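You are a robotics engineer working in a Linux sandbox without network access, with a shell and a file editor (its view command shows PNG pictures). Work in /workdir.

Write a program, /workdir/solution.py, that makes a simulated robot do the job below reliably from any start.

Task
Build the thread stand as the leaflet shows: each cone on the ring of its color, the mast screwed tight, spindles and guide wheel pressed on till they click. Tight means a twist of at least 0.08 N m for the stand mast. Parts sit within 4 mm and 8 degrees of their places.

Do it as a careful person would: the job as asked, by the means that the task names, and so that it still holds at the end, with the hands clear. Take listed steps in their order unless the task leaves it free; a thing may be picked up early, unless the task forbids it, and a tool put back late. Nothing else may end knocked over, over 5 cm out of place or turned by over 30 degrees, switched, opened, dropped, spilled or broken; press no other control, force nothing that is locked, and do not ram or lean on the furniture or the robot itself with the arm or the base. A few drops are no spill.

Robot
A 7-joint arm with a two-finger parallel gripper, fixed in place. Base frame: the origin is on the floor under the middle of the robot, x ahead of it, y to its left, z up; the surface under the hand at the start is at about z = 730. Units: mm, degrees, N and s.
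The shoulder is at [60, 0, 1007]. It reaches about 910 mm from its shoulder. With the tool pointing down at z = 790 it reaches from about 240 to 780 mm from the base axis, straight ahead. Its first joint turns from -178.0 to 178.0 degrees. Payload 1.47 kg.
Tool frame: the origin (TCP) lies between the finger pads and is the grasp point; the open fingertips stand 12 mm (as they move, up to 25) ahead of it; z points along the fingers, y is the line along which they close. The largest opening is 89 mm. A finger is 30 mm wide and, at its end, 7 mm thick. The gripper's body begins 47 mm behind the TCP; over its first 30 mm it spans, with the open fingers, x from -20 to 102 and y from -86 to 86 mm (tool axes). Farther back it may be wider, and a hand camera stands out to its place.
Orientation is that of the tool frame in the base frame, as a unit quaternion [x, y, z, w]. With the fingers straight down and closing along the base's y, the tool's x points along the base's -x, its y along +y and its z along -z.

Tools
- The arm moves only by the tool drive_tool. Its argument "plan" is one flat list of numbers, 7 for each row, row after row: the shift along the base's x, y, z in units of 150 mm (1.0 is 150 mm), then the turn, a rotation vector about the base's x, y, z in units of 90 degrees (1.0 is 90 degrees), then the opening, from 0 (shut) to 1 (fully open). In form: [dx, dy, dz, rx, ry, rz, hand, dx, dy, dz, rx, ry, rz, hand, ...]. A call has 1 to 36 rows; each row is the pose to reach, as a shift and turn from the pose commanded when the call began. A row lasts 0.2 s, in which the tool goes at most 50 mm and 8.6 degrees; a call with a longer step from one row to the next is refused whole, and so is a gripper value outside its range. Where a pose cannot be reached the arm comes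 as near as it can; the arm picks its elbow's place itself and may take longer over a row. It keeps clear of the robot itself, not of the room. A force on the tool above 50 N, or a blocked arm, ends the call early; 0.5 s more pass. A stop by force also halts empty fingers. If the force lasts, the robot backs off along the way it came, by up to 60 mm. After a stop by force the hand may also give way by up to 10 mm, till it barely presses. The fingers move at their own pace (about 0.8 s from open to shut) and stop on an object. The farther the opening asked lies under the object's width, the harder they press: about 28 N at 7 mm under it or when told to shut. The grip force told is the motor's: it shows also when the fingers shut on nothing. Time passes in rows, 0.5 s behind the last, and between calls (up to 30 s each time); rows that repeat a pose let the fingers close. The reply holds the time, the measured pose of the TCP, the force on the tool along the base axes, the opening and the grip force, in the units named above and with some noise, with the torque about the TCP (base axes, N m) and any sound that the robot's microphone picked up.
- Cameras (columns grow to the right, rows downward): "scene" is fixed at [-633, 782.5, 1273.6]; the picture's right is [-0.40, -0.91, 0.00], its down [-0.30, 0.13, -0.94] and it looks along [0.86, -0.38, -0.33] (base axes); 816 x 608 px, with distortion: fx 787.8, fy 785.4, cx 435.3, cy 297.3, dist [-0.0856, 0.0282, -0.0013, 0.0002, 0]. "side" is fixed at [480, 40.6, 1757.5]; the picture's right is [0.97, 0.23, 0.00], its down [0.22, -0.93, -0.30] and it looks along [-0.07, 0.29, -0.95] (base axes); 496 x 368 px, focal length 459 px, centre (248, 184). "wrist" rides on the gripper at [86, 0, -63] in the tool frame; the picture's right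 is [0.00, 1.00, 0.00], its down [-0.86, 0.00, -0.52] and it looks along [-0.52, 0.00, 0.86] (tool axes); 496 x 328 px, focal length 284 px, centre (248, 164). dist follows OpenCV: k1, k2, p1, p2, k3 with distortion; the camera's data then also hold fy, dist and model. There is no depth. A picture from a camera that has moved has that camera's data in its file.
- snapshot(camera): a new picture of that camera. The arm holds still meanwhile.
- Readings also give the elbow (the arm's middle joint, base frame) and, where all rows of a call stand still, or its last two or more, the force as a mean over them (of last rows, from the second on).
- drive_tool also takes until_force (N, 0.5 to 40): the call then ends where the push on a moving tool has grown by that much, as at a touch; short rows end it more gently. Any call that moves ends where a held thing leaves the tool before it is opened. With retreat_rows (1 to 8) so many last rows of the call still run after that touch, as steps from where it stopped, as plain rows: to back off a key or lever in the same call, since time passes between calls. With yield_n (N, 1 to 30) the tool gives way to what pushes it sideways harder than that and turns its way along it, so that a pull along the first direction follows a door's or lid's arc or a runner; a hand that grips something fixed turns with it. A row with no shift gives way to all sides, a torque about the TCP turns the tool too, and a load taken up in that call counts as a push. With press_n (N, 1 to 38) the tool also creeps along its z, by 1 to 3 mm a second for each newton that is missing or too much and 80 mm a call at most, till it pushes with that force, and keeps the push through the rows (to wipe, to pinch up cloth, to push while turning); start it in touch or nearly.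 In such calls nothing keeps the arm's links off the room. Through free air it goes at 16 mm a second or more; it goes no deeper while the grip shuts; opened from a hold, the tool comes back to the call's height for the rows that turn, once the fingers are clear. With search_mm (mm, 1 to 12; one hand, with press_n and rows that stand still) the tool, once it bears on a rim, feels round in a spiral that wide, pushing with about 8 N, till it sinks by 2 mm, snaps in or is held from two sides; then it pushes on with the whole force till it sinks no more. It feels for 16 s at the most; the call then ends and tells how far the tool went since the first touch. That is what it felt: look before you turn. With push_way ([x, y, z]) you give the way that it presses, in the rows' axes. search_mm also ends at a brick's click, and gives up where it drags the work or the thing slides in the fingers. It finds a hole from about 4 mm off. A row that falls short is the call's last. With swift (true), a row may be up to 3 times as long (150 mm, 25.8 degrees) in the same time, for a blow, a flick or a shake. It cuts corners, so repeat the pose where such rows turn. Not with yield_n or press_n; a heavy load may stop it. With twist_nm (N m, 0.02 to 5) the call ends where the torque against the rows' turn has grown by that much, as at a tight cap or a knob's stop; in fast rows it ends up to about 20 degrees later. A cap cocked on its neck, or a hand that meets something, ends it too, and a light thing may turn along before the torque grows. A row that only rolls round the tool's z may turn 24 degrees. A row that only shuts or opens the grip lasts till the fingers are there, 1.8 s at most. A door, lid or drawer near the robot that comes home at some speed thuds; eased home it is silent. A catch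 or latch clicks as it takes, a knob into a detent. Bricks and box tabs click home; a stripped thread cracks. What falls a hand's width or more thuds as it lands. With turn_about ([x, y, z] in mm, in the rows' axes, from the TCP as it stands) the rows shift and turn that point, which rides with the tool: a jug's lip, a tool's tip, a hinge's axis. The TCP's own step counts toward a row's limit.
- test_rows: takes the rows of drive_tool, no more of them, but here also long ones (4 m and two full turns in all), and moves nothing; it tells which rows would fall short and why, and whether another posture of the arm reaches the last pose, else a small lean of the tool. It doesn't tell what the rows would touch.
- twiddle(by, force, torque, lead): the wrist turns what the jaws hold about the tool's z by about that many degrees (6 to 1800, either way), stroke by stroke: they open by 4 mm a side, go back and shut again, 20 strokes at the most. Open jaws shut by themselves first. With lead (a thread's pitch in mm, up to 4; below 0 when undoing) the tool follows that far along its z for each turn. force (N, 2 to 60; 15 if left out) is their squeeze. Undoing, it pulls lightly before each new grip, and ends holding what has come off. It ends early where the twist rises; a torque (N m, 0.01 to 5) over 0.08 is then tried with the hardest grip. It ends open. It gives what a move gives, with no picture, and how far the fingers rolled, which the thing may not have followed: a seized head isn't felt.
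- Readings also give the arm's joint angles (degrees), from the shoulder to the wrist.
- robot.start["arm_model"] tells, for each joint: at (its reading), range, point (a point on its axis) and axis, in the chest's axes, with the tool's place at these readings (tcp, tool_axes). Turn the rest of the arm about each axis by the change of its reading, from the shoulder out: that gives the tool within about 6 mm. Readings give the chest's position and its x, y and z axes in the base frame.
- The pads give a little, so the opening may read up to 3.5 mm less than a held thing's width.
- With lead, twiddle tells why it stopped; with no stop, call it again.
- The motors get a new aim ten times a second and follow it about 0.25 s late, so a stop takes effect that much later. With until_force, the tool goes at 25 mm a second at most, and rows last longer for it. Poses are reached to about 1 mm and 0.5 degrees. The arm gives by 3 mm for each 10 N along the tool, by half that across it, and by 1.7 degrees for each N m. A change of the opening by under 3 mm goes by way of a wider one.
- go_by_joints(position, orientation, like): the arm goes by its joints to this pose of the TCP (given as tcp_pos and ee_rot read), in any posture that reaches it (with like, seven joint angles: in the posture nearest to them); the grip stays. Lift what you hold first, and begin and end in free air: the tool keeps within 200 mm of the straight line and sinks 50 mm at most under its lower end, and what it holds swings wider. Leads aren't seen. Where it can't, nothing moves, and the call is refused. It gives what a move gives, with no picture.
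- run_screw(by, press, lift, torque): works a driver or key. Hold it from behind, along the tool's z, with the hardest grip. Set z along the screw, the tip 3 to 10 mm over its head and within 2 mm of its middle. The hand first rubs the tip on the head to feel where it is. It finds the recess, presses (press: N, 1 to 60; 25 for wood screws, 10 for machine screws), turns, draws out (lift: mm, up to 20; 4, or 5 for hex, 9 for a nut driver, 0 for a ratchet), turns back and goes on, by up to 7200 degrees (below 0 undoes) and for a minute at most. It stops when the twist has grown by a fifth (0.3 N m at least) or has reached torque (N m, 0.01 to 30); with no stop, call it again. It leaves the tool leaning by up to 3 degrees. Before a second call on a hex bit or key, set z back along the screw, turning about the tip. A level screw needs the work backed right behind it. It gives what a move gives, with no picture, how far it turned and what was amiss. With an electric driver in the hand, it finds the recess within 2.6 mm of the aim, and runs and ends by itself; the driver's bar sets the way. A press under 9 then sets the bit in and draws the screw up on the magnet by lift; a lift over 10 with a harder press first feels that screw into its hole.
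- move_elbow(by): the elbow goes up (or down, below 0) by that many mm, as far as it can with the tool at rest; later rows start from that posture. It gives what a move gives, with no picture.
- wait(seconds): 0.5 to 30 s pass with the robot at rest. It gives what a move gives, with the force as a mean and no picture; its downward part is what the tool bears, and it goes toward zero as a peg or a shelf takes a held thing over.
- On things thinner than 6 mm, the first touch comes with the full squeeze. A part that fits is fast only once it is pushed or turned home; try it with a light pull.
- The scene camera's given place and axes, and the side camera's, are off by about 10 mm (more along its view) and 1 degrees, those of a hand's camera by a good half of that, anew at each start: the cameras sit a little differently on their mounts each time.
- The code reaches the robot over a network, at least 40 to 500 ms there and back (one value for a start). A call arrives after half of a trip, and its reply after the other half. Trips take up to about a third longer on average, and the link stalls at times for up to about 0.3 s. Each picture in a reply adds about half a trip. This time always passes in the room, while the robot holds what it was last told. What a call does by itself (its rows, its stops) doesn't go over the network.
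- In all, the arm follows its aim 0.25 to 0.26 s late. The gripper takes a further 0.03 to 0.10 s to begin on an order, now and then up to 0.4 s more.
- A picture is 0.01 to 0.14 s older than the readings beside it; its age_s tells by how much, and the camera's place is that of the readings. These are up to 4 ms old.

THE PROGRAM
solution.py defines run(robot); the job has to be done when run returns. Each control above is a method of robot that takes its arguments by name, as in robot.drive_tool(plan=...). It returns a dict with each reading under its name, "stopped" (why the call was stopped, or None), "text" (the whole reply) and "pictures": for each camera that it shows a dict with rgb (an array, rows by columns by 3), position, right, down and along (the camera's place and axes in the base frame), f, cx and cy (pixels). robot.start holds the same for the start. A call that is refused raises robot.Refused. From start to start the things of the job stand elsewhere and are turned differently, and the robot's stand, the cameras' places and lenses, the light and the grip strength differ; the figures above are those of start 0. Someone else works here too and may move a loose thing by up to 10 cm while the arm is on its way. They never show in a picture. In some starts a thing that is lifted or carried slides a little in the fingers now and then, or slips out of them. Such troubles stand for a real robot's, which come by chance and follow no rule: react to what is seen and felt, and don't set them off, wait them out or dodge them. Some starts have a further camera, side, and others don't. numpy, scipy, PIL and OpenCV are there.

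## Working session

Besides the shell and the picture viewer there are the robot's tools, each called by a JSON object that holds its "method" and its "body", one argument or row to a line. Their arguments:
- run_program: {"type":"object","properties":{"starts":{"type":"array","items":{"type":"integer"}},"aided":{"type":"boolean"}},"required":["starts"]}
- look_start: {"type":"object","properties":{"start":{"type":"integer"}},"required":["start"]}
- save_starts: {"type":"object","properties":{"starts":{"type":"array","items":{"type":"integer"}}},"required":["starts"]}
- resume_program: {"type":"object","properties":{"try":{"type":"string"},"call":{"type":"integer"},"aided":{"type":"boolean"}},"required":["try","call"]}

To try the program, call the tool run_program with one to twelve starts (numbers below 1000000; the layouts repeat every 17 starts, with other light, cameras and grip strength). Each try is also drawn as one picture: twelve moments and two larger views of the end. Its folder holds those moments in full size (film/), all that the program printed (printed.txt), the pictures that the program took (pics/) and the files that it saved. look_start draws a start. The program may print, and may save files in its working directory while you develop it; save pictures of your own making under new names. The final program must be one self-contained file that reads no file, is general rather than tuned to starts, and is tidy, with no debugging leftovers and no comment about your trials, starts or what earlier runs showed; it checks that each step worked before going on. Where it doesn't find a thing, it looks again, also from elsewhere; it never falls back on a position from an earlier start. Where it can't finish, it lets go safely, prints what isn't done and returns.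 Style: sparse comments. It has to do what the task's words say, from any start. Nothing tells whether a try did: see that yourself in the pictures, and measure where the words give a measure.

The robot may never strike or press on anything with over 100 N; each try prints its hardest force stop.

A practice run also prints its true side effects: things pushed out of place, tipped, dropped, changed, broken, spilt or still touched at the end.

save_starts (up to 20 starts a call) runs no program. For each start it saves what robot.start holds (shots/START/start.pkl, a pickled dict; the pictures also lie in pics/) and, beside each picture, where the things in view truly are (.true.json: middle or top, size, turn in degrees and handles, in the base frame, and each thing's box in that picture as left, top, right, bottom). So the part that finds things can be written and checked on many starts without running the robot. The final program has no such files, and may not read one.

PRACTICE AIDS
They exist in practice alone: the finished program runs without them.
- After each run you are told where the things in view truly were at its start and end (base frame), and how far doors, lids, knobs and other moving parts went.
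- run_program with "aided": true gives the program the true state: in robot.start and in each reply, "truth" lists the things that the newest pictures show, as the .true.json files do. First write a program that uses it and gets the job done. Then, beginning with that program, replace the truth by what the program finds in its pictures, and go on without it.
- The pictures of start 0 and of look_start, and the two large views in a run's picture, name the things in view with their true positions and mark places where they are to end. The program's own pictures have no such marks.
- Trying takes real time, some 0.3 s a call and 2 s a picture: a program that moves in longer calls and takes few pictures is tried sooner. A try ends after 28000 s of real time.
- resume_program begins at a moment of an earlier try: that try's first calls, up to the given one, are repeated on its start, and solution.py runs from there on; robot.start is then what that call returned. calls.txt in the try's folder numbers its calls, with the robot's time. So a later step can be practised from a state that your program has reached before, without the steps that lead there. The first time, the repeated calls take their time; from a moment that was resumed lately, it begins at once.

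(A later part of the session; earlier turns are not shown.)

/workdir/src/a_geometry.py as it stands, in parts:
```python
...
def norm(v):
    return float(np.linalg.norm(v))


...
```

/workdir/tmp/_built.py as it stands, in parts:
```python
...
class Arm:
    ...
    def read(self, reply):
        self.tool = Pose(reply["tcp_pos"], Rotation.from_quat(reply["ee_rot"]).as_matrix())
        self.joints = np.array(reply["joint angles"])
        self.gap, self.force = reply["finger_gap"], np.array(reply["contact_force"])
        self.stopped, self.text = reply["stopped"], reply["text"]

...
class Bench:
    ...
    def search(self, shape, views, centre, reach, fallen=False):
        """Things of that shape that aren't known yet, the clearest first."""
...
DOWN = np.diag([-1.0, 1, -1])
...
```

{"method": "run_program", "body": {
  "starts": [55,56,57,58,59,60,61,62,63]
}}

```text
start 55: the program ran to its end; ended at 754 s after 406 calls; force stops 0; side effects: none; picture: runs/024_start55/film.png
truly, at the start (base frame, mm): felt pad middle [488.0, 228.0, 746.0], turned 171.0 degrees; cone holder middle [697.0, 307.0, 743.0], turned -121.0 degrees; gold thread cone middle [358.0, -16.0, 783.0], turned 133.0 degrees; cone retainer middle [381.0, -259.0, 748.0], turned -161.0 degrees; felt pad middle [318.0, 216.0, 735.0], turned -92.0 degrees; cone holder middle [406.0, 322.0, 761.0], turned 150.0 degrees; green thread cone middle [523.0, 384.0, 783.0], turned -89.0 degrees; cone retainer middle [363.0, -214.0, 748.0], turned -91.0 degrees; felt pad middle [327.0, 352.0, 735.0], turned 70.0 degrees; cone holder middle [479.0, 303.0, 761.0], turned -68.0 degrees; blue thread cone middle [638.0, 374.0, 783.0], turned -138.0 degrees; cone retainer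 middle [535.0, -331.0, 737.0], turned -74.0 degrees; cone spindle middle [508.0, -100.0, 810.0], turned -90.0 degrees; cone spindle middle [460.0, -100.0, 810.0], turned -90.0 degrees; cone spindle middle [412.0, -100.0, 810.0], turned -90.0 degrees; stand mast middle [595.0, -100.0, 836.0], turned -90.0 degrees
truly, at the end (base frame, mm): felt pad middle [496.0, 100.0, 766.0], turned -171.0 degrees; cone holder middle [496.0, 100.0, 791.0], turned -83.0 degrees; gold thread cone middle [497.0, 100.0, 813.0], turned 133.0 degrees; cone retainer middle [496.0, -1.0, 863.0], turned -131.0 degrees; felt pad middle [584.0, 50.0, 766.0], turned -158.0 degrees; cone holder middle [583.0, 50.0, 791.0], turned 59.0 degrees; green thread cone middle [497.0, 0.0, 813.0], turned -172.0 degrees; cone retainer middle [497.0, 100.0, 863.0], turned -46.0 degrees; felt pad middle [496.0, -1.0, 766.0], turned 9.0 degrees; cone holder middle [496.0, -1.0, 791.0], turned -156.0 degrees; blue thread cone middle [584.0, 51.0, 813.0], turned -112.0 degrees; cone retainer middle [583.0, 50.0, 863.0], turned -29.0 degrees; cone spindle middle [583.0, 50.0, 815.0], turned -30.0 degrees; cone spindle middle [496.0, 0.0, 815.0], turned -115.0 degrees; cone spindle middle [496.0, 100.0, 815.0], turned -45.0 degrees; stand mast middle [525.0, 50.0, 861.0], turned -53.0 degrees
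Trying again: the cone holder slipped out of the fingers.

start 56: the program ran to its end; ended at 862 s after 387 calls; force stops 0; side effects: none; picture: runs/024_start56/film.png
truly, at the start (base frame, mm): felt pad middle [670.0, 359.0, 742.0], turned 94.0 degrees; cone holder middle [484.0, 202.0, 761.0], turned -34.0 degrees; gold thread cone middle [574.0, 259.0, 783.0], turned -1.0 degrees; cone retainer middle [318.0, -150.0, 737.0], turned -159.0 degrees; felt pad middle [353.0, 374.0, 746.0], turned 168.0 degrees; cone holder middle [393.0, 301.0, 761.0], turned -157.0 degrees; green thread cone middle [539.0, 335.0, 783.0], turned 82.0 degrees; cone retainer middle [663.0, -196.0, 744.0], turned -134.0 degrees; felt pad middle [343.0, 217.0, 743.0], turned 35.0 degrees; cone holder middle [317.0, -42.0, 743.0], turned -93.0 degrees; blue thread cone middle [286.0, 127.0, 753.0], turned 106.0 degrees; cone retainer middle [533.0, -160.0, 748.0], turned 135.0 degrees; cone spindle middle [508.0, -100.0, 810.0], turned -90.0 degrees; cone spindle middle [460.0, -100.0, 810.0], turned -90.0 degrees; cone spindle middle [412.0, -100.0, 810.0], turned -90.0 degrees; stand mast middle [595.0, -100.0, 836.0], turned -90.0 degrees
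truly, at the end (base frame, mm): felt pad middle [583.0, 49.0, 766.0], turned 127.0 degrees; cone holder middle [496.0, 0.0, 791.0], turned -24.0 degrees; gold thread cone middle [497.0, 100.0, 813.0], turned -49.0 degrees; cone retainer middle [496.0, 100.0, 863.0], turned -8.0 degrees; felt pad middle [496.0, 101.0, 766.0], turned 6.0 degrees; cone holder middle [583.0, 50.0, 791.0], turned -158.0 degrees; green thread cone middle [498.0, 0.0, 813.0], turned 93.0 degrees; cone retainer middle [497.0, 0.0, 863.0], turned -110.0 degrees; felt pad middle [496.0, 0.0, 766.0], turned -53.0 degrees; cone holder middle [497.0, 100.0, 791.0], turned 68.0 degrees; blue thread cone middle [582.0, 52.0, 813.0], turned -53.0 degrees; cone retainer middle [583.0, 50.0, 863.0], turned 179.0 degrees; cone spindle middle [583.0, 50.0, 815.0], turned -90.0 degrees; cone spindle middle [496.0, 100.0, 815.0], turned -90.0 degrees; cone spindle middle [496.0, 0.0, 815.0], turned -90.0 degrees; stand mast middle [525.0, 50.0, 861.0], turned -83.0 degrees

start 57: the program ran to its end; ended at 850 s after 442 calls; force stops 0; side effects: none; picture: runs/024_start57/film.png
truly, at the start (base frame, mm): felt pad middle [281.0, 640.0, 746.0], turned -154.0 degrees; cone holder middle [224.0, 806.0, 750.0], turned -38.0 degrees; gold thread cone middle [186.0, 344.0, 777.0], turned -142.0 degrees; cone retainer middle [378.0, 233.0, 748.0], turned -125.0 degrees; felt pad middle [118.0, 619.0, 746.0], turned -35.0 degrees; cone holder middle [217.0, 586.0, 761.0], turned -111.0 degrees; green thread cone middle [209.0, 728.0, 783.0], turned 115.0 degrees; cone retainer middle [412.0, 171.0, 748.0], turned 133.0 degrees; felt pad middle [120.0, 465.0, 746.0], turned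 -45.0 degrees; cone holder middle [132.0, 753.0, 761.0], turned 103.0 degrees; blue thread cone middle [-25.0, 488.0, 753.0], turned -45.0 degrees; cone retainer middle [333.0, 190.0, 737.0], turned 161.0 degrees; cone spindle middle [430.0, 359.0, 810.0], turned -45.0 degrees; cone spindle middle [396.0, 325.0, 810.0], turned -45.0 degrees; cone spindle middle [362.0, 291.0, 810.0], turned -45.0 degrees; stand mast middle [492.0, 421.0, 836.0], turned -45.0 degrees
truly, at the end (base frame, mm): felt pad middle [280.0, 492.0, 766.0], turned 144.0 degrees; cone holder middle [281.0, 492.0, 791.0], turned -80.0 degrees; gold thread cone middle [279.0, 492.0, 813.0], turned 126.0 degrees; cone retainer middle [351.0, 421.0, 863.0], turned -68.0 degrees; felt pad middle [351.0, 421.0, 766.0], turned -82.0 degrees; cone holder middle [377.0, 518.0, 791.0], turned -113.0 degrees; green thread cone middle [352.0, 420.0, 813.0], turned 66.0 degrees; cone retainer middle [377.0, 519.0, 863.0], turned 104.0 degrees; felt pad middle [377.0, 518.0, 766.0], turned -44.0 degrees; cone holder middle [350.0, 421.0, 791.0], turned 22.0 degrees; blue thread cone middle [377.0, 518.0, 813.0], turned 23.0 degrees; cone retainer middle [280.0, 493.0, 863.0], turned 159.0 degrees; cone spindle middle [377.0, 518.0, 815.0], turned -51.0 degrees; cone spindle middle [351.0, 421.0, 815.0], turned -40.0 degrees; cone spindle middle [280.0, 492.0, 815.0], turned -44.0 degrees; stand mast middle [336.0, 477.0, 861.0], turned -27.0 degrees
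Trying again: the fingers didn't get hold of the cone holder.
Trying again: the gold cone slipped out of the fingers.

start 58: the program ran to its end; ended at 756 s after 379 calls; force stops 0; side effects: none; picture: runs/024_start58/film.png
truly, at the start (base frame, mm): felt pad middle [179.0, 636.0, 746.0], turned 143.0 degrees; cone holder middle [264.0, 517.0, 761.0], turned 137.0 degrees; gold thread cone middle [140.0, 385.0, 772.0], turned -95.0 degrees; cone retainer middle [542.0, 118.0, 748.0], turned -7.0 degrees; felt pad middle [62.0, 482.0, 741.0], turned 76.0 degrees; cone holder middle [217.0, 412.0, 761.0], turned -50.0 degrees; green thread cone middle [190.0, 283.0, 753.0], turned -38.0 degrees; cone retainer middle [459.0, 70.0, 737.0], turned -133.0 degrees; felt pad middle [301.0, 621.0, 746.0], turned 114.0 degrees; cone holder middle [295.0, 218.0, 750.0], turned -25.0 degrees; blue thread cone middle [229.0, 704.0, 783.0], turned 34.0 degrees; cone retainer middle [673.0, 171.0, 748.0], turned -58.0 degrees; cone spindle middle [501.0, 288.0, 810.0], turned -45.0 degrees; cone spindle middle [467.0, 254.0, 810.0], turned -45.0 degrees; cone spindle middle [433.0, 221.0, 810.0], turned -45.0 degrees; stand mast middle [562.0, 350.0, 836.0], turned -45.0 degrees
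truly, at the end (base frame, mm): felt pad middle [422.0, 351.0, 766.0], turned 143.0 degrees; cone holder middle [447.0, 448.0, 791.0], turned 108.0 degrees; gold thread cone middle [350.0, 422.0, 813.0], turned -125.0 degrees; cone retainer middle [448.0, 447.0, 863.0], turned 8.0 degrees; felt pad middle [351.0, 421.0, 766.0], turned 16.0 degrees; cone holder middle [350.0, 422.0, 791.0], turned -68.0 degrees; green thread cone middle [421.0, 351.0, 813.0], turned 173.0 degrees; cone retainer middle [422.0, 350.0, 863.0], turned -103.0 degrees; felt pad middle [448.0, 447.0, 766.0], turned 98.0 degrees; cone holder middle [421.0, 350.0, 791.0], turned 8.0 degrees; blue thread cone middle [447.0, 448.0, 813.0], turned 32.0 degrees; cone retainer middle [350.0, 422.0, 863.0], turned -56.0 degrees; cone spindle middle [448.0, 447.0, 815.0], turned -75.0 degrees; cone spindle middle [422.0, 350.0, 815.0], turned -72.0 degrees; cone spindle middle [351.0, 421.0, 815.0], turned -56.0 degrees; stand mast middle [407.0, 406.0, 861.0], turned -41.0 degrees

start 59: the program ran to its end; ended at 868 s after 423 calls; force stops 0; side effects: none; picture: runs/024_start59/film.png
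truly, at the start (base frame, mm): felt pad middle [185.0, 385.0, 746.0], turned -70.0 degrees; cone holder middle [88.0, 543.0, 761.0], turned 41.0 degrees; gold thread cone middle [100.0, 432.0, 772.0], turned -64.0 degrees; cone retainer middle [489.0, 123.0, 748.0], turned -127.0 degrees; felt pad middle [162.0, 596.0, 746.0], turned -176.0 degrees; cone holder middle [228.0, 296.0, 750.0], turned 93.0 degrees; green thread cone middle [358.0, 760.0, 753.0], turned 122.0 degrees; cone retainer middle [438.0, 95.0, 737.0], turned -147.0 degrees; felt pad middle [262.0, 352.0, 746.0], turned -46.0 degrees; cone holder middle [278.0, 237.0, 743.0], turned 143.0 degrees; blue thread cone middle [277.0, 617.0, 783.0], turned -152.0 degrees; cone retainer middle [520.0, 43.0, 744.0], turned 55.0 degrees; cone spindle middle [501.0, 288.0, 810.0], turned -45.0 degrees; cone spindle middle [467.0, 254.0, 810.0], turned -45.0 degrees; cone spindle middle [433.0, 221.0, 810.0], turned -45.0 degrees; stand mast middle [562.0, 350.0, 836.0], turned -45.0 degrees
truly, at the end (base frame, mm): felt pad middle [351.0, 422.0, 766.0], turned 154.0 degrees; cone holder middle [448.0, 448.0, 791.0], turned -24.0 degrees; gold thread cone middle [352.0, 422.0, 813.0], turned -99.0 degrees; cone retainer middle [448.0, 448.0, 863.0], turned -67.0 degrees; felt pad middle [449.0, 448.0, 766.0], turned 141.0 degrees; cone holder middle [422.0, 351.0, 791.0], turned 129.0 degrees; green thread cone middle [421.0, 353.0, 813.0], turned -127.0 degrees; cone retainer middle [421.0, 351.0, 863.0], turned -116.0 degrees; felt pad middle [422.0, 350.0, 766.0], turned -45.0 degrees; cone holder middle [351.0, 422.0, 791.0], turned -178.0 degrees; blue thread cone middle [448.0, 449.0, 813.0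], turned -162.0 degrees; cone retainer middle [351.0, 422.0, 863.0], turned 116.0 degrees; cone spindle middle [422.0, 351.0, 815.0], turned -23.0 degrees; cone spindle middle [351.0, 422.0, 815.0], turned -43.0 degrees; cone spindle middle [448.0, 448.0, 815.0], turned -2.0 degrees; stand mast middle [407.0, 407.0, 861.0], turned -54.0 degrees

start 60: the program ran to its end; ended at 783 s after 368 calls; force stops 0; side effects: none; picture: runs/024_start60/film.png
truly, at the start (base frame, mm): felt pad middle [43.0, 491.0, 735.0], turned -64.0 degrees; cone holder middle [138.0, 456.0, 761.0], turned -61.0 degrees; gold thread cone middle [222.0, 816.0, 777.0], turned -88.0 degrees; cone retainer middle [525.0, 148.0, 744.0], turned 74.0 degrees; felt pad middle [199.0, 576.0, 746.0], turned 25.0 degrees; cone holder middle [284.0, 307.0, 761.0], turned -172.0 degrees; green thread cone middle [166.0, 737.0, 783.0], turned -45.0 degrees; cone retainer middle [460.0, 134.0, 748.0], turned -136.0 degrees; felt pad middle [8.0, 569.0, 746.0], turned -130.0 degrees; cone holder middle [190.0, 327.0, 750.0], turned -164.0 degrees; blue thread cone middle [50.0, 653.0, 783.0], turned -29.0 degrees; cone retainer middle [490.0, 228.0, 748.0], turned 47.0 degrees; cone spindle middle [430.0, 359.0, 810.0], turned -45.0 degrees; cone spindle middle [396.0, 325.0, 810.0], turned -45.0 degrees; cone spindle middle [362.0, 291.0, 810.0], turned -45.0 degrees; stand mast middle [492.0, 421.0, 836.0], turned -45.0 degrees
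truly, at the end (base frame, mm): felt pad middle [279.0, 492.0, 766.0], turned -65.0 degrees; cone holder middle [377.0, 518.0, 791.0], turned -78.0 degrees; gold thread cone middle [281.0, 492.0, 813.0], turned -105.0 degrees; cone retainer middle [281.0, 492.0, 863.0], turned 127.0 degrees; felt pad middle [377.0, 518.0, 766.0], turned -3.0 degrees; cone holder middle [351.0, 422.0, 791.0], turned -158.0 degrees; green thread cone middle [351.0, 421.0, 813.0], turned -19.0 degrees; cone retainer middle [351.0, 421.0, 863.0], turned -107.0 degrees; felt pad middle [351.0, 421.0, 766.0], turned 156.0 degrees; cone holder middle [281.0, 492.0, 791.0], turned -118.0 degrees; blue thread cone middle [378.0, 517.0, 813.0], turned -67.0 degrees; cone retainer middle [377.0, 518.0, 863.0], turned 62.0 degrees; cone spindle middle [377.0, 518.0, 815.0], turned -13.0 degrees; cone spindle middle [280.0, 492.0, 815.0], turned -56.0 degrees; cone spindle middle [351.0, 421.0, 815.0], turned -61.0 degrees; stand mast middle [336.0, 477.0, 861.0], turned -18.0 degrees
Trying again: the green cone isn't where it was.

start 61: the program ran to its end; ended at 659 s after 374 calls; force stops 0; side effects: none; picture: runs/024_start61/film.png
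truly, at the start (base frame, mm): felt pad middle [230.0, 391.0, 742.0], turned 169.0 degrees; cone holder middle [148.0, 471.0, 750.0], turned 66.0 degrees; gold thread cone middle [408.0, 705.0, 777.0], turned 58.0 degrees; cone retainer middle [349.0, 328.0, 748.0], turned 57.0 degrees; felt pad middle [296.0, 552.0, 746.0], turned -45.0 degrees; cone holder middle [218.0, 567.0, 761.0], turned 132.0 degrees; green thread cone middle [306.0, 713.0, 783.0], turned -39.0 degrees; cone retainer middle [487.0, 118.0, 737.0], turned 62.0 degrees; felt pad middle [356.0, 493.0, 746.0], turned -45.0 degrees; cone holder middle [316.0, 286.0, 750.0], turned -1.0 degrees; blue thread cone middle [361.0, 614.0, 783.0], turned -45.0 degrees; cone retainer middle [406.0, 252.0, 748.0], turned 76.0 degrees; cone spindle middle [571.0, 288.0, 810.0], turned -45.0 degrees; cone spindle middle [537.0, 255.0, 810.0], turned -45.0 degrees; cone spindle middle [503.0, 221.0, 810.0], turned -45.0 degrees; stand mast middle [633.0, 350.0, 836.0], turned -45.0 degrees
truly, at the end (base frame, mm): felt pad middle [422.0, 421.0, 766.0], turned 171.0 degrees; cone holder middle [492.0, 351.0, 791.0], turned 24.0 degrees; gold thread cone middle [421.0, 421.0, 813.0], turned -2.0 degrees; cone retainer middle [421.0, 422.0, 863.0], turned 70.0 degrees; felt pad middle [519.0, 448.0, 766.0], turned -75.0 degrees; cone holder middle [519.0, 447.0, 791.0], turned 113.0 degrees; green thread cone middle [492.0, 351.0, 813.0], turned -129.0 degrees; cone retainer middle [518.0, 448.0, 863.0], turned 152.0 degrees; felt pad middle [492.0, 350.0, 766.0], turned -74.0 degrees; cone holder middle [422.0, 422.0, 791.0], turned 13.0 degrees; blue thread cone middle [518.0, 448.0, 813.0], turned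 -51.0 degrees; cone retainer middle [492.0, 351.0, 863.0], turned 107.0 degrees; cone spindle middle [518.0, 448.0, 815.0], turned -17.0 degrees; cone spindle middle [421.0, 422.0, 815.0], turned -39.0 degrees; cone spindle middle [492.0, 351.0, 815.0], turned -41.0 degrees; stand mast middle [477.0, 407.0, 861.0], turned -54.0 degrees

start 62: the program ran to its end; ended at 817 s after 408 calls; force stops 0; side effects: none; picture: runs/024_start62/film.png
truly, at the start (base frame, mm): felt pad middle [182.0, 515.0, 746.0], turned -105.0 degrees; cone holder middle [363.0, 305.0, 761.0], turned 136.0 degrees; gold thread cone middle [404.0, 475.0, 783.0], turned 124.0 degrees; cone retainer middle [472.0, 161.0, 744.0], turned 121.0 degrees; felt pad middle [313.0, 416.0, 746.0], turned -41.0 degrees; cone holder middle [365.0, 235.0, 743.0], turned -11.0 degrees; green thread cone middle [387.0, 720.0, 772.0], turned 92.0 degrees; cone retainer middle [446.0, 231.0, 748.0], turned 33.0 degrees; felt pad middle [270.0, 330.0, 735.0], turned -41.0 degrees; cone holder middle [194.0, 402.0, 750.0], turned 73.0 degrees; blue thread cone middle [397.0, 579.0, 783.0], turned -45.0 degrees; cone retainer middle [546.0, 105.0, 748.0], turned -56.0 degrees; cone spindle middle [607.0, 253.0, 810.0], turned -45.0 degrees; cone spindle middle [573.0, 219.0, 810.0], turned -45.0 degrees; cone spindle middle [539.0, 185.0, 810.0], turned -45.0 degrees; stand mast middle [668.0, 315.0, 836.0], turned -45.0 degrees
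truly, at the end (base frame, mm): felt pad middle [553.0, 413.0, 766.0], turned 180.0 degrees; gold thread cone middle [457.0, 386.0, 813.0], turned 128.0 degrees; cone retainer middle [457.0, 387.0, 863.0], turned 115.0 degrees; felt pad middle [527.0, 315.0, 766.0], turned -70.0 degrees; cone holder middle [457.0, 387.0, 791.0], turned 88.0 degrees; green thread cone middle [527.0, 315.0, 813.0], turned 33.0 degrees; cone retainer middle [527.0, 315.0, 863.0], turned 94.0 degrees; felt pad middle [456.0, 386.0, 766.0], turned -39.0 degrees; cone holder middle [554.0, 413.0, 791.0], turned -18.0 degrees; blue thread cone middle [554.0, 412.0, 813.0], turned -84.0 degrees; cone retainer middle [554.0, 412.0, 863.0], turned -55.0 degrees; cone spindle middle [554.0, 412.0, 815.0], turned -69.0 degrees; cone spindle middle [457.0, 386.0, 815.0], turned -69.0 degrees; cone spindle middle [528.0, 315.0, 815.0], turned -15.0 degrees; stand mast middle [513.0, 371.0, 861.0], turned -12.0 degrees; thread guide wheel middle [513.0, 371.0, 956.0], turned -74.0 degrees
Trying again: the cone holder slipped out of the fingers.

start 63: the program ran to its end; ended at 835 s after 463 calls; force stops 0; side effects: none; picture: runs/024_start63/film.png
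truly, at the start (base frame, mm): felt pad middle [202.0, 576.0, 746.0], turned -45.0 degrees; cone holder middle [389.0, 534.0, 761.0], turned -133.0 degrees; gold thread cone middle [286.0, 236.0, 772.0], turned -89.0 degrees; cone retainer middle [464.0, 97.0, 744.0], turned -26.0 degrees; felt pad middle [402.0, 725.0, 735.0], turned 43.0 degrees; cone holder middle [392.0, 663.0, 743.0], turned -32.0 degrees; green thread cone middle [265.0, 640.0, 783.0], turned -45.0 degrees; cone retainer middle [417.0, 117.0, 737.0], turned 117.0 degrees; felt pad middle [358.0, 156.0, 735.0], turned 137.0 degrees; cone holder middle [263.0, 503.0, 761.0], turned -62.0 degrees; blue thread cone middle [78.0, 456.0, 772.0], turned 110.0 degrees; cone retainer middle [737.0, 257.0, 748.0], turned 13.0 degrees; cone spindle middle [536.0, 253.0, 810.0], turned -45.0 degrees; cone spindle middle [502.0, 219.0, 810.0], turned -45.0 degrees; cone spindle middle [468.0, 185.0, 810.0], turned -45.0 degrees; stand mast middle [598.0, 315.0, 836.0], turned -45.0 degrees
truly, at the end (base frame, mm): felt pad middle [483.0, 412.0, 766.0], turned -75.0 degrees; cone holder middle [457.0, 315.0, 791.0], turned 173.0 degrees; gold thread cone middle [387.0, 386.0, 813.0], turned -110.0 degrees; cone retainer middle [386.0, 386.0, 863.0], turned 158.0 degrees; felt pad middle [386.0, 386.0, 766.0], turned 71.0 degrees; cone holder middle [386.0, 386.0, 791.0], turned 166.0 degrees; green thread cone middle [458.0, 316.0, 813.0], turned -44.0 degrees; cone retainer middle [457.0, 315.0, 863.0], turned 100.0 degrees; felt pad middle [457.0, 315.0, 766.0], turned -175.0 degrees; cone holder middle [483.0, 413.0, 791.0], turned -92.0 degrees; blue thread cone middle [484.0, 413.0, 813.0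], turned 30.0 degrees; cone retainer middle [483.0, 412.0, 863.0], turned 43.0 degrees; cone spindle middle [457.0, 315.0, 815.0], turned -60.0 degrees; cone spindle middle [386.0, 386.0, 815.0], turned -57.0 degrees; cone spindle middle [483.0, 412.0, 815.0], turned -57.0 degrees; stand mast middle [442.0, 371.0, 861.0], turned -59.0 degrees
```

```bash
cd /workdir; cat > tmp/anom.py <<'EOF'
import sys,re,glob,numpy as np
for d in sorted(sum((glob.glob('/workdir/runs/'+a+'*') for a in sys.argv[1:]),[])):
    L=open(d+'/trace.txt').read().replace('np.float64','').split('\n');out=[];seat='';enters=0;lifts=[];fmax=0
    def flush():
        global enters
        if enters>1: out.append('%s: %d entries'%(seat,enters))
        enters=0
    for l in L:
        if m:=re.search(r'==== install (\d+) (.*)',l): flush();seat=m.group(1)+' '+m.group(2)
        if 'move<enter' in l and 'until_force' in l: enters+=1
        if re.search(r'!! (?!install)|REFUSED|TEST|RELOC|SET DOWN|LOST|confirm False|DROPPED|Trace|go_by|drive_home|rake',l): out.append(seat+': '+re.sub(' +',' ',l)[:130])
        elif 'stopped' in l and 'twist' not in l and 'lower<deliver' not in l: out.append(seat+': '+re.sub(' +',' ',l)[:190])
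        if m:=re.search(r'confirm True lift (\S+)',l): lifts.append(float(m.group(1)))
        if m:=re.search(r' F \[(.*?)\]',l):
            f=np.array(m.group(1).split(','),float)
            if np.linalg.norm(f[:2])>7 or f[2]<-5 or f[2]>20: out.append(seat+': FORCE '+re.sub(' +',' ',l)[:150])
        if m:=re.search(r'picked (.*) cost (\S+)',l):
            if float(m.group(2))>9: out.append(seat+': '+l[l.index('picked'):][:130])
    flush()
    print('==',d.split('/')[-1],'lifts',' '.join('%g'%x for x in lifts),L[-2][-22:-12])
    for o in out: print('    ',o)
EOF
python3 tmp/anom.py 024; cat tmp/t26.py; ls runs/024_start62/film | tail -5
```

```text
== 024_start55 lifts -0.5 -1 -0.5 1 -0.5 1.5 -2 -2 -1 -2 -1.5 -1.5 -1 -1 0 0 -2 cpu 115.33
     :  31.6 #17 go_by 0 assume<unwind<travel<look [559.3, 52.9, 1175.6] F [-0.2, -1.0, -0.5] gap 0.1 J3 0 J7 0 
     2 spindle:  156.5 #93 go_by 0 assume<unwind<travel<fetch [559.0, 53.9, 1175.4] F [-0.3, -0.3, 0.7] gap 27.8 J3 1 J7 0 
     7 cone holder:  309.2 #197 drive 14 follow<travel<deliver<install [511.0, 58.2, 946.4] F [0.9, -5.2, 0.4] gap 0.0 J3 1 J7 117 stopped in row 13: the held thing left the tool; the commanded pose is now the 
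     7 cone holder:  311.9 #199 LOST cone holder [511.1 58.6 906.9] tilt 0.2@-100
     8 cone holder: picked cone holder cost 14.8 width 27.3 gap 28.0 tool tilt 0 [-27.6 0.0 14.0] lean 95.0
== 024_start56 lifts 0 -0.5 -0.5 1 -1.5 0 0 -1 -0.7 0 -2 -1.5 0 0 0.1 0 -2 #387 cpu 1
     4 felt pad:  248.3 #135 go_by 0 assume<unwind<travel<deliver [559.5, 53.5, 1175.9] F [-0.1, 0.2, -0.5] gap 53.6 J3 1 J7 0 
     8 cone holder: picked cone holder cost 17.6 width 29.6 gap 29.6 tool tilt 15 [-7.9 -0.0 21.4] lean 90.1
     9 blue cone:  422.6 #222 go_by 0 assume<unwind<travel<fetch [559.3, 54.0, 1175.7] F [0.0, 0.2, -0.4] gap 66.8 J3 0 J7 0 
     9 blue cone: picked blue cone cost 12.5 width 53.3 gap 53.7 tool tilt 59 [4.7 -0.0 35.1] lean -44.8
     9 blue cone:  452.1 #235 go_by 0 assume<unwind<travel<deliver [560.0, 53.4, 1175.2] F [-1.1, -0.4, -0.9] gap 53.7 J3 -3 J7 0 
     13 retainer: picked retainer cost 10.6 width 26.6 gap 26.8 tool tilt 11 [14.4 -0.0 27.3] lean -45.2
     14 retainer: picked retainer cost 21.1 width 26.6 gap 26.8 tool tilt 50 [-2.0 0.0 20.7] lean -130.0
     14 retainer:  655.5 #330 SET DOWN retainer [404.1 371.2 755.3] tilt 90.7@-134
     14 retainer: picked retainer cost 13.6 width 26.6 gap 27.0 tool tilt 0 [14.9 0.0 17.4] lean -89.9
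== 024_start57 lifts -0.5 -1 -0.5 1 0 1.5 -1 0.5 0 0 -1 0.2 -1 -1 -1 0 -2 #442 cpu 1
     8 cone holder:  357.0 #215 SET DOWN green cone [129.9 547.8 741.0] tilt 0.2@-53
     8 cone holder:  375.4 #223 !! pick Setback the fingers didn't get hold of the cone holder
     8 cone holder:  375.4 #223 !! pick Setback the fingers didn't get hold of the cone holder
     8 cone holder:  377.3 #224 LOST cone holder [223.3 806.4 730.0] tilt 0.0@27
     9 blue cone: picked blue cone cost 15.4 width 51.5 gap 51.9 tool tilt 37 [-36.2 0.0 29.6] lean 60.1
     11 gold cone:  531.8 #304 drive 11 follow<travel<deliver<install [278.6, 492.0, 966.8] F [-0.4, 0.1, 0.5] gap 0.1 J3 4 J7 6 stopped in row 11: the held thing left the tool; the commanded pose is now the m
     11 gold cone:  546.9 #315 confirm False lift 37.2 lost True
     11 gold cone:  546.9 #315 LOST gold cone [280.6 491.6 808.2] tilt 1.1@165
     11 gold cone: picked gold cone cost 14.0 width 50.8 gap 51.3 tool tilt 8 [-42.1 0.0 20.2] lean 90.0
== 024_start58 lifts -0.5 -1 -0.5 -1 0 0 -0.5 -0.5 1 0.5 2 -1 1 0 0.5 0.5 -1  cpu 97.35
     :  49.7 #35 go_by 0 assume<unwind<travel<look [386.3, 382.4, 1175.4] F [1.4, -0.4, -0.3] gap 0.0 J3 1 J7 0 
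     5 felt pad:  282.5 #168 go_by 0 assume<unwind<travel<deliver [386.4, 382.3, 1175.7] F [0.4, -0.3, -0.8] gap 53.8 J3 0 J7 0 
     10 green cone: picked green cone cost 12.1 width 53.8 gap 54.7 tool tilt 40 [-19.0 0.0 30.0] lean 60.0
     10 green cone:  462.0 #264 go_by 0 assume<unwind<travel<deliver [385.8, 382.6, 1175.0] F [0.4, -0.6, -0.9] gap 54.7 J3 4 J7 0 
== 024_start59 lifts -1 -1 0 -1 0 0 0 -2 -1.8 -2 1.3 -2 -0.5 0 -1 0.5 -1.5 #423 cpu 1
     2 spindle: FORCE  184.0 #108 drive 5 {'press_n': 12} press<push<enter<deliver [350.9, 422.3, 871.4] F [-4.8, -5.4, 11.2] gap 9.9 J3 18 J7 -29 
     8 cone holder: picked cone holder cost 14.2 width 27.3 gap 28.0 tool tilt 15 [28.2 -0.0 21.8] lean -89.8
     10 green cone: picked green cone cost 14.4 width 55.6 gap 55.1 tool tilt 22 [20.6 -0.0 4.2] lean -115.1
     10 green cone:  512.1 #265 SET DOWN green cone [139.6 612.1 770.2] tilt 97.9@-104
     10 green cone: picked green cone cost 11.7 width 54.3 gap 54.5 tool tilt 38 [27.0 -0.0 29.9] lean -59.7
== 024_start60 lifts 0.5 -0.5 -0.5 2.5 0 0 -1 -1.5 -1 -1 1 0.2 0 0 -2 0.5 0  #368 cpu 
     10 green cone:  432.1 #233 !! inspect Setback the green cone isn't where it was
     10 green cone:  432.1 #233 !! inspect Setback the green cone isn't where it was
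     10 green cone:  435.4 #234 LOST green cone [165.4 737.0 741.0] tilt 0.0@-94
== 024_start61 lifts 0 0 -0.5 0.5 0 -0.5 -2 0.5 -1 0.5 2.5 1.5 -0.5 -0.5 0 1 -0.5  #374 cpu 
== 024_start62 lifts -0.5 0 -1 1.5 -0.5 1.5 -0.5 0 0.5 -0.5 2.5 -0.5 -0.5 -1 -1 -1.5 -2 #408 cpu 1
     :  51.5 #35 go_by 0 assume<unwind<travel<look [448.7, 318.7, 1175.4] F [0.3, 0.4, -0.7] gap 0.1 J3 0 J7 0 
     3 felt pad:  193.5 #107 LOST retainer [475.3 164.0 738.0] tilt 40.9@-133
     3 felt pad:  233.1 #129 go_by 0 assume<unwind<travel<deliver [448.8, 318.6, 1175.5] F [-0.6, 0.6, -0.1] gap 54.2 J3 2 J7 0 
     8 cone holder: picked cone holder cost 13.5 width 26.6 gap 27.7 tool tilt 20 [26.8 -0.0 29.3] lean -75.2
     8 cone holder:  403.5 #225 drive 28 follow<travel<deliver<install [354.1, 224.9, 793.3] F [0.1, 0.0, -0.1] gap 0.1 J3 -12 J7 -31 stopped in row 1: the held thing left the tool; the commanded pose is now th
     8 cone holder:  406.7 #227 LOST cone holder [379.5 249.2 774.8] tilt 95.0@-136
     8 cone holder: picked cone holder cost 13.3 width 27.1 gap 27.8 tool tilt 51 [3.1 -0.0 34.4] lean -44.9
== 024_start63 lifts 0 0 0 1 -0.5 0 -2 0 0.4 -1.5 -0.5 -1 0 0 0 0 -2 #463 cpu 1
     :  105.9 #68 go_by 0 assume<unwind<travel<look [420.2, 350.1, 1175.1] F [-0.2, -0.8, -0.4] gap 0.0 J3 0 J7 0 
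     0 spindle: FORCE  152.7 #93 drive 10 {'press_n': 8} press<push<enter<deliver [483.1, 412.2, 871.6] F [-4.1, -5.9, 8.5] gap 9.6 J3 25 J7 8 ['heard: snap']
     5 felt pad: picked felt pad cost 10.5 width 54.0 gap 54.0 tool tilt 30 [-14.5 0.0 26.1] lean 30.0
     6 cone holder:  310.7 #204 go_by 0 assume<unwind<travel<fetch [420.2, 349.5, 1175.9] F [0.5, -0.9, -0.2] gap 44.5 J3 1 J7 0 
     8 cone holder: picked cone holder cost 12.3 width 27.3 gap 27.8 tool tilt 9 [27.1 -0.0 9.8] lean -105.0
     8 cone holder:  439.6 #265 SET DOWN cone holder [206.1 457.2 756.3] tilt 95.6@-120
     8 cone holder: picked cone holder cost 14.5 width 27.3 gap 28.2 tool tilt 4 [27.4 -0.0 16.7] lean -90.1
from rp import *
for name in sys.argv[1:]:
    r=Run(name);E=r.ev['list'];e=[e for e in E if e['kind']=='confirm'][-1];b=bench(r,e);v=r.view(e['pic']+1)
    home=b.base@S.SEATS[-1].home;out=[]
    for yaw in range(-30,30,2):
        out.append((S.match(S.WHEEL,home@Pose(R=S.turn(Z*yaw)),[v]),yaw))
    s,y=max(out);p=S.fit(S.WHEEL,home@Pose(R=S.turn(Z*y)),[v],slack=(2,2,3,1,1,15),spans=(3,2))
    q=b.base.inverse()@p;print(name,'%.2f'%s,y,q.p,'tilt %.1f'%q.tilt,'yaw %.1f'%S.bearing(q.R[:,0]))
07_310s.png
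08_385s.png
09_481s.png
10_627s.png
11_817s.png
```

```bash
cd /workdir/tmp; export OMP_NUM_THREADS=1 OPENBLAS_NUM_THREADS=1; python3 t26.py $(cd ../runs; ls -d 024*); cat sh.py; grep -n "8 cone holder\|confirm [TF]" ../runs/024_start62/trace.txt | sed -n 7,14p; grep -n -B14 -A3 "didn't get hold" ../runs/024_start57/trace.txt | head -24 | cut -c1-200
```

```text
024_start55 0.58 0 [  0.1  -0.4 182.3] tilt 0.1 yaw -0.7
024_start56 0.55 -2 [  0.1   0.5 182.3] tilt 0.1 yaw 0.3
024_start57 0.51 -2 [  0.1   0.3 182.3] tilt 0.1 yaw -0.0
024_start58 0.55 0 [  0.1   0.2 182.1] tilt 0.3 yaw -1.0
024_start59 0.48 0 [  0.    0.2 182.7] tilt 0.2 yaw 0.1
024_start60 0.51 -2 [  0.4   0.  182.9] tilt 0.3 yaw 0.2
024_start61 0.56 0 [  0.2  -0.1 182.2] tilt 0.1 yaw -0.4
024_start62 0.51 -2 [  0.   -0.  182.4] tilt 0.5 yaw 0.8
024_start63 0.51 -2 [  0.5   0.2 182.9] tilt 0.8 yaw -0.9
# sh.py scale cols run:n ... : pictures side by side
from rp import *
sc,cols=float(sys.argv[1]),int(sys.argv[2]);ims=[];R={}
for a in sys.argv[3:]:
    name,ns=a.split(':');r=R.setdefault(name,Run(name))
    for n in ns.split(','):
        if n.startswith('c'):
            n=[int(m.group(2)) for l in r.trace if (m:=re.search(r'#(\d+) +pic (\d+) ',l)) and int(m.group(1))>=int(n[1:])][0]
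        im=cv2.resize(cv2.imread(r.files[int(n)]),None,fx=sc,fy=sc,interpolation=cv2.INTER_CUBIC);cv2.putText(im,f'{name[-2:]}:{n}',(4,16),0,.55,(0,0,255),2);ims.append(im)
while len(ims)%cols: ims.append(ims[0]*0)
cv2.imwrite('o.jpg',np.vstack([np.hstack(ims[i:i+cols]) for i in range(0,len(ims),cols)]))
226: 342.3 #195 confirm True lift -0.5 lost False
250: 373.5 #215 confirm True lift 0.0 lost False
252: 373.5 #215 ==== install 8 cone holder
265: 406.7 #227 ==== install 8 cone holder
292: 467.7 #253 confirm True lift 0.5 lost False
314: 501.2 #271 confirm True lift -0.5 lost False
338: 536.8 #291 confirm True lift 2.5 lost False
359: 566.4 #308 confirm True lift -0.5 lost False
253- 352.5 #212    drive 4 {'until_force': 5} follow<lower<set_down<install [127.7, 547.3, 810.9] F [0.2, -0.1, -1.7] gap 46.4 J3 7 J7 105  
254- 354.3 #213    drive 6 {'press_n': 2} press<set_down<install<persist [127.7, 547.6, 808.5] F [0.0, -1.3, 3.2] gap 46.4 J3 7 J7 105  
255- 355.6 #214    drive 2  set_opening<release<set_down<install [127.5, 547.1, 807.2] F [-0.2, 0.1, -0.3] gap 60.5 J3 7 J7 105  
256- 357.0 #215    drive 4  follow<move<rise<release [126.5, 548.2, 877.7] F [0.3, -0.9, -0.2] gap 60.5 J3 8 J7 101  
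257- 357.0 #215 SET DOWN green cone [129.9 547.8 741.0] tilt 0.2@-53
258- 357.0 #215 installed False
259- 357.0 #215 ==== install 8 cone holder
260- 363.9 #217    drive 15  follow<travel<fetch<install [212.9, 760.3, 838.2] F [-0.2, 0.0, -0.3] gap 44.4 J3 19 J7 22  
261- 363.9 #218   pic 42 picture<inspect<fetch<install
262- 363.9 #218 inspected cone holder [223.3 806.4 730.0] tilt 0.0@27 mid [223.3 806.4 750. ]
263- 369.9 #220    drive 4  follow<travel<pick<fetch [222.7, 798.6, 809.5] F [0.1, -0.3, -0.2] gap 44.4 J3 19 J7 18  
264- 372.3 #221    drive 5 {'until_force': 5} follow<lower<pick<fetch [221.1, 797.6, 772.7] F [-0.7, 0.6, 0.1] gap 44.4 J3 18 J7 18  
265- 373.8 #222    drive 2  set_opening<pick<fetch<install [221.2, 797.6, 772.8] F [0.0, 1.0, 0.3] gap 0.0 J3 18 J7 18  
266- 375.4 #223    drive 2  set_opening<pick<fetch<install [221.2, 797.6, 772.8] F [0.3, -0.3, 0.9] gap 43.5 J3 18 J7 18  
267: 375.4 #223 !! pick Setback the fingers didn't get hold of the cone holder
268: 375.4 #223 !! pick Setback the fingers didn't get hold of the cone holder
269: 375.4 #223 !! install Setback the fingers didn't get hold of the cone holder
270- 377.3 #224    drive 6  follow<move<rise<persist [221.0, 797.8, 833.2] F [-0.2, 0.2, 0.7] gap 43.5 J3 19 J7 17  
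271- 377.3 #224 ==== install 8 cone holder
272- 377.3 #224 LOST cone holder [223.3 806.4 730.0] tilt 0.0@27
```

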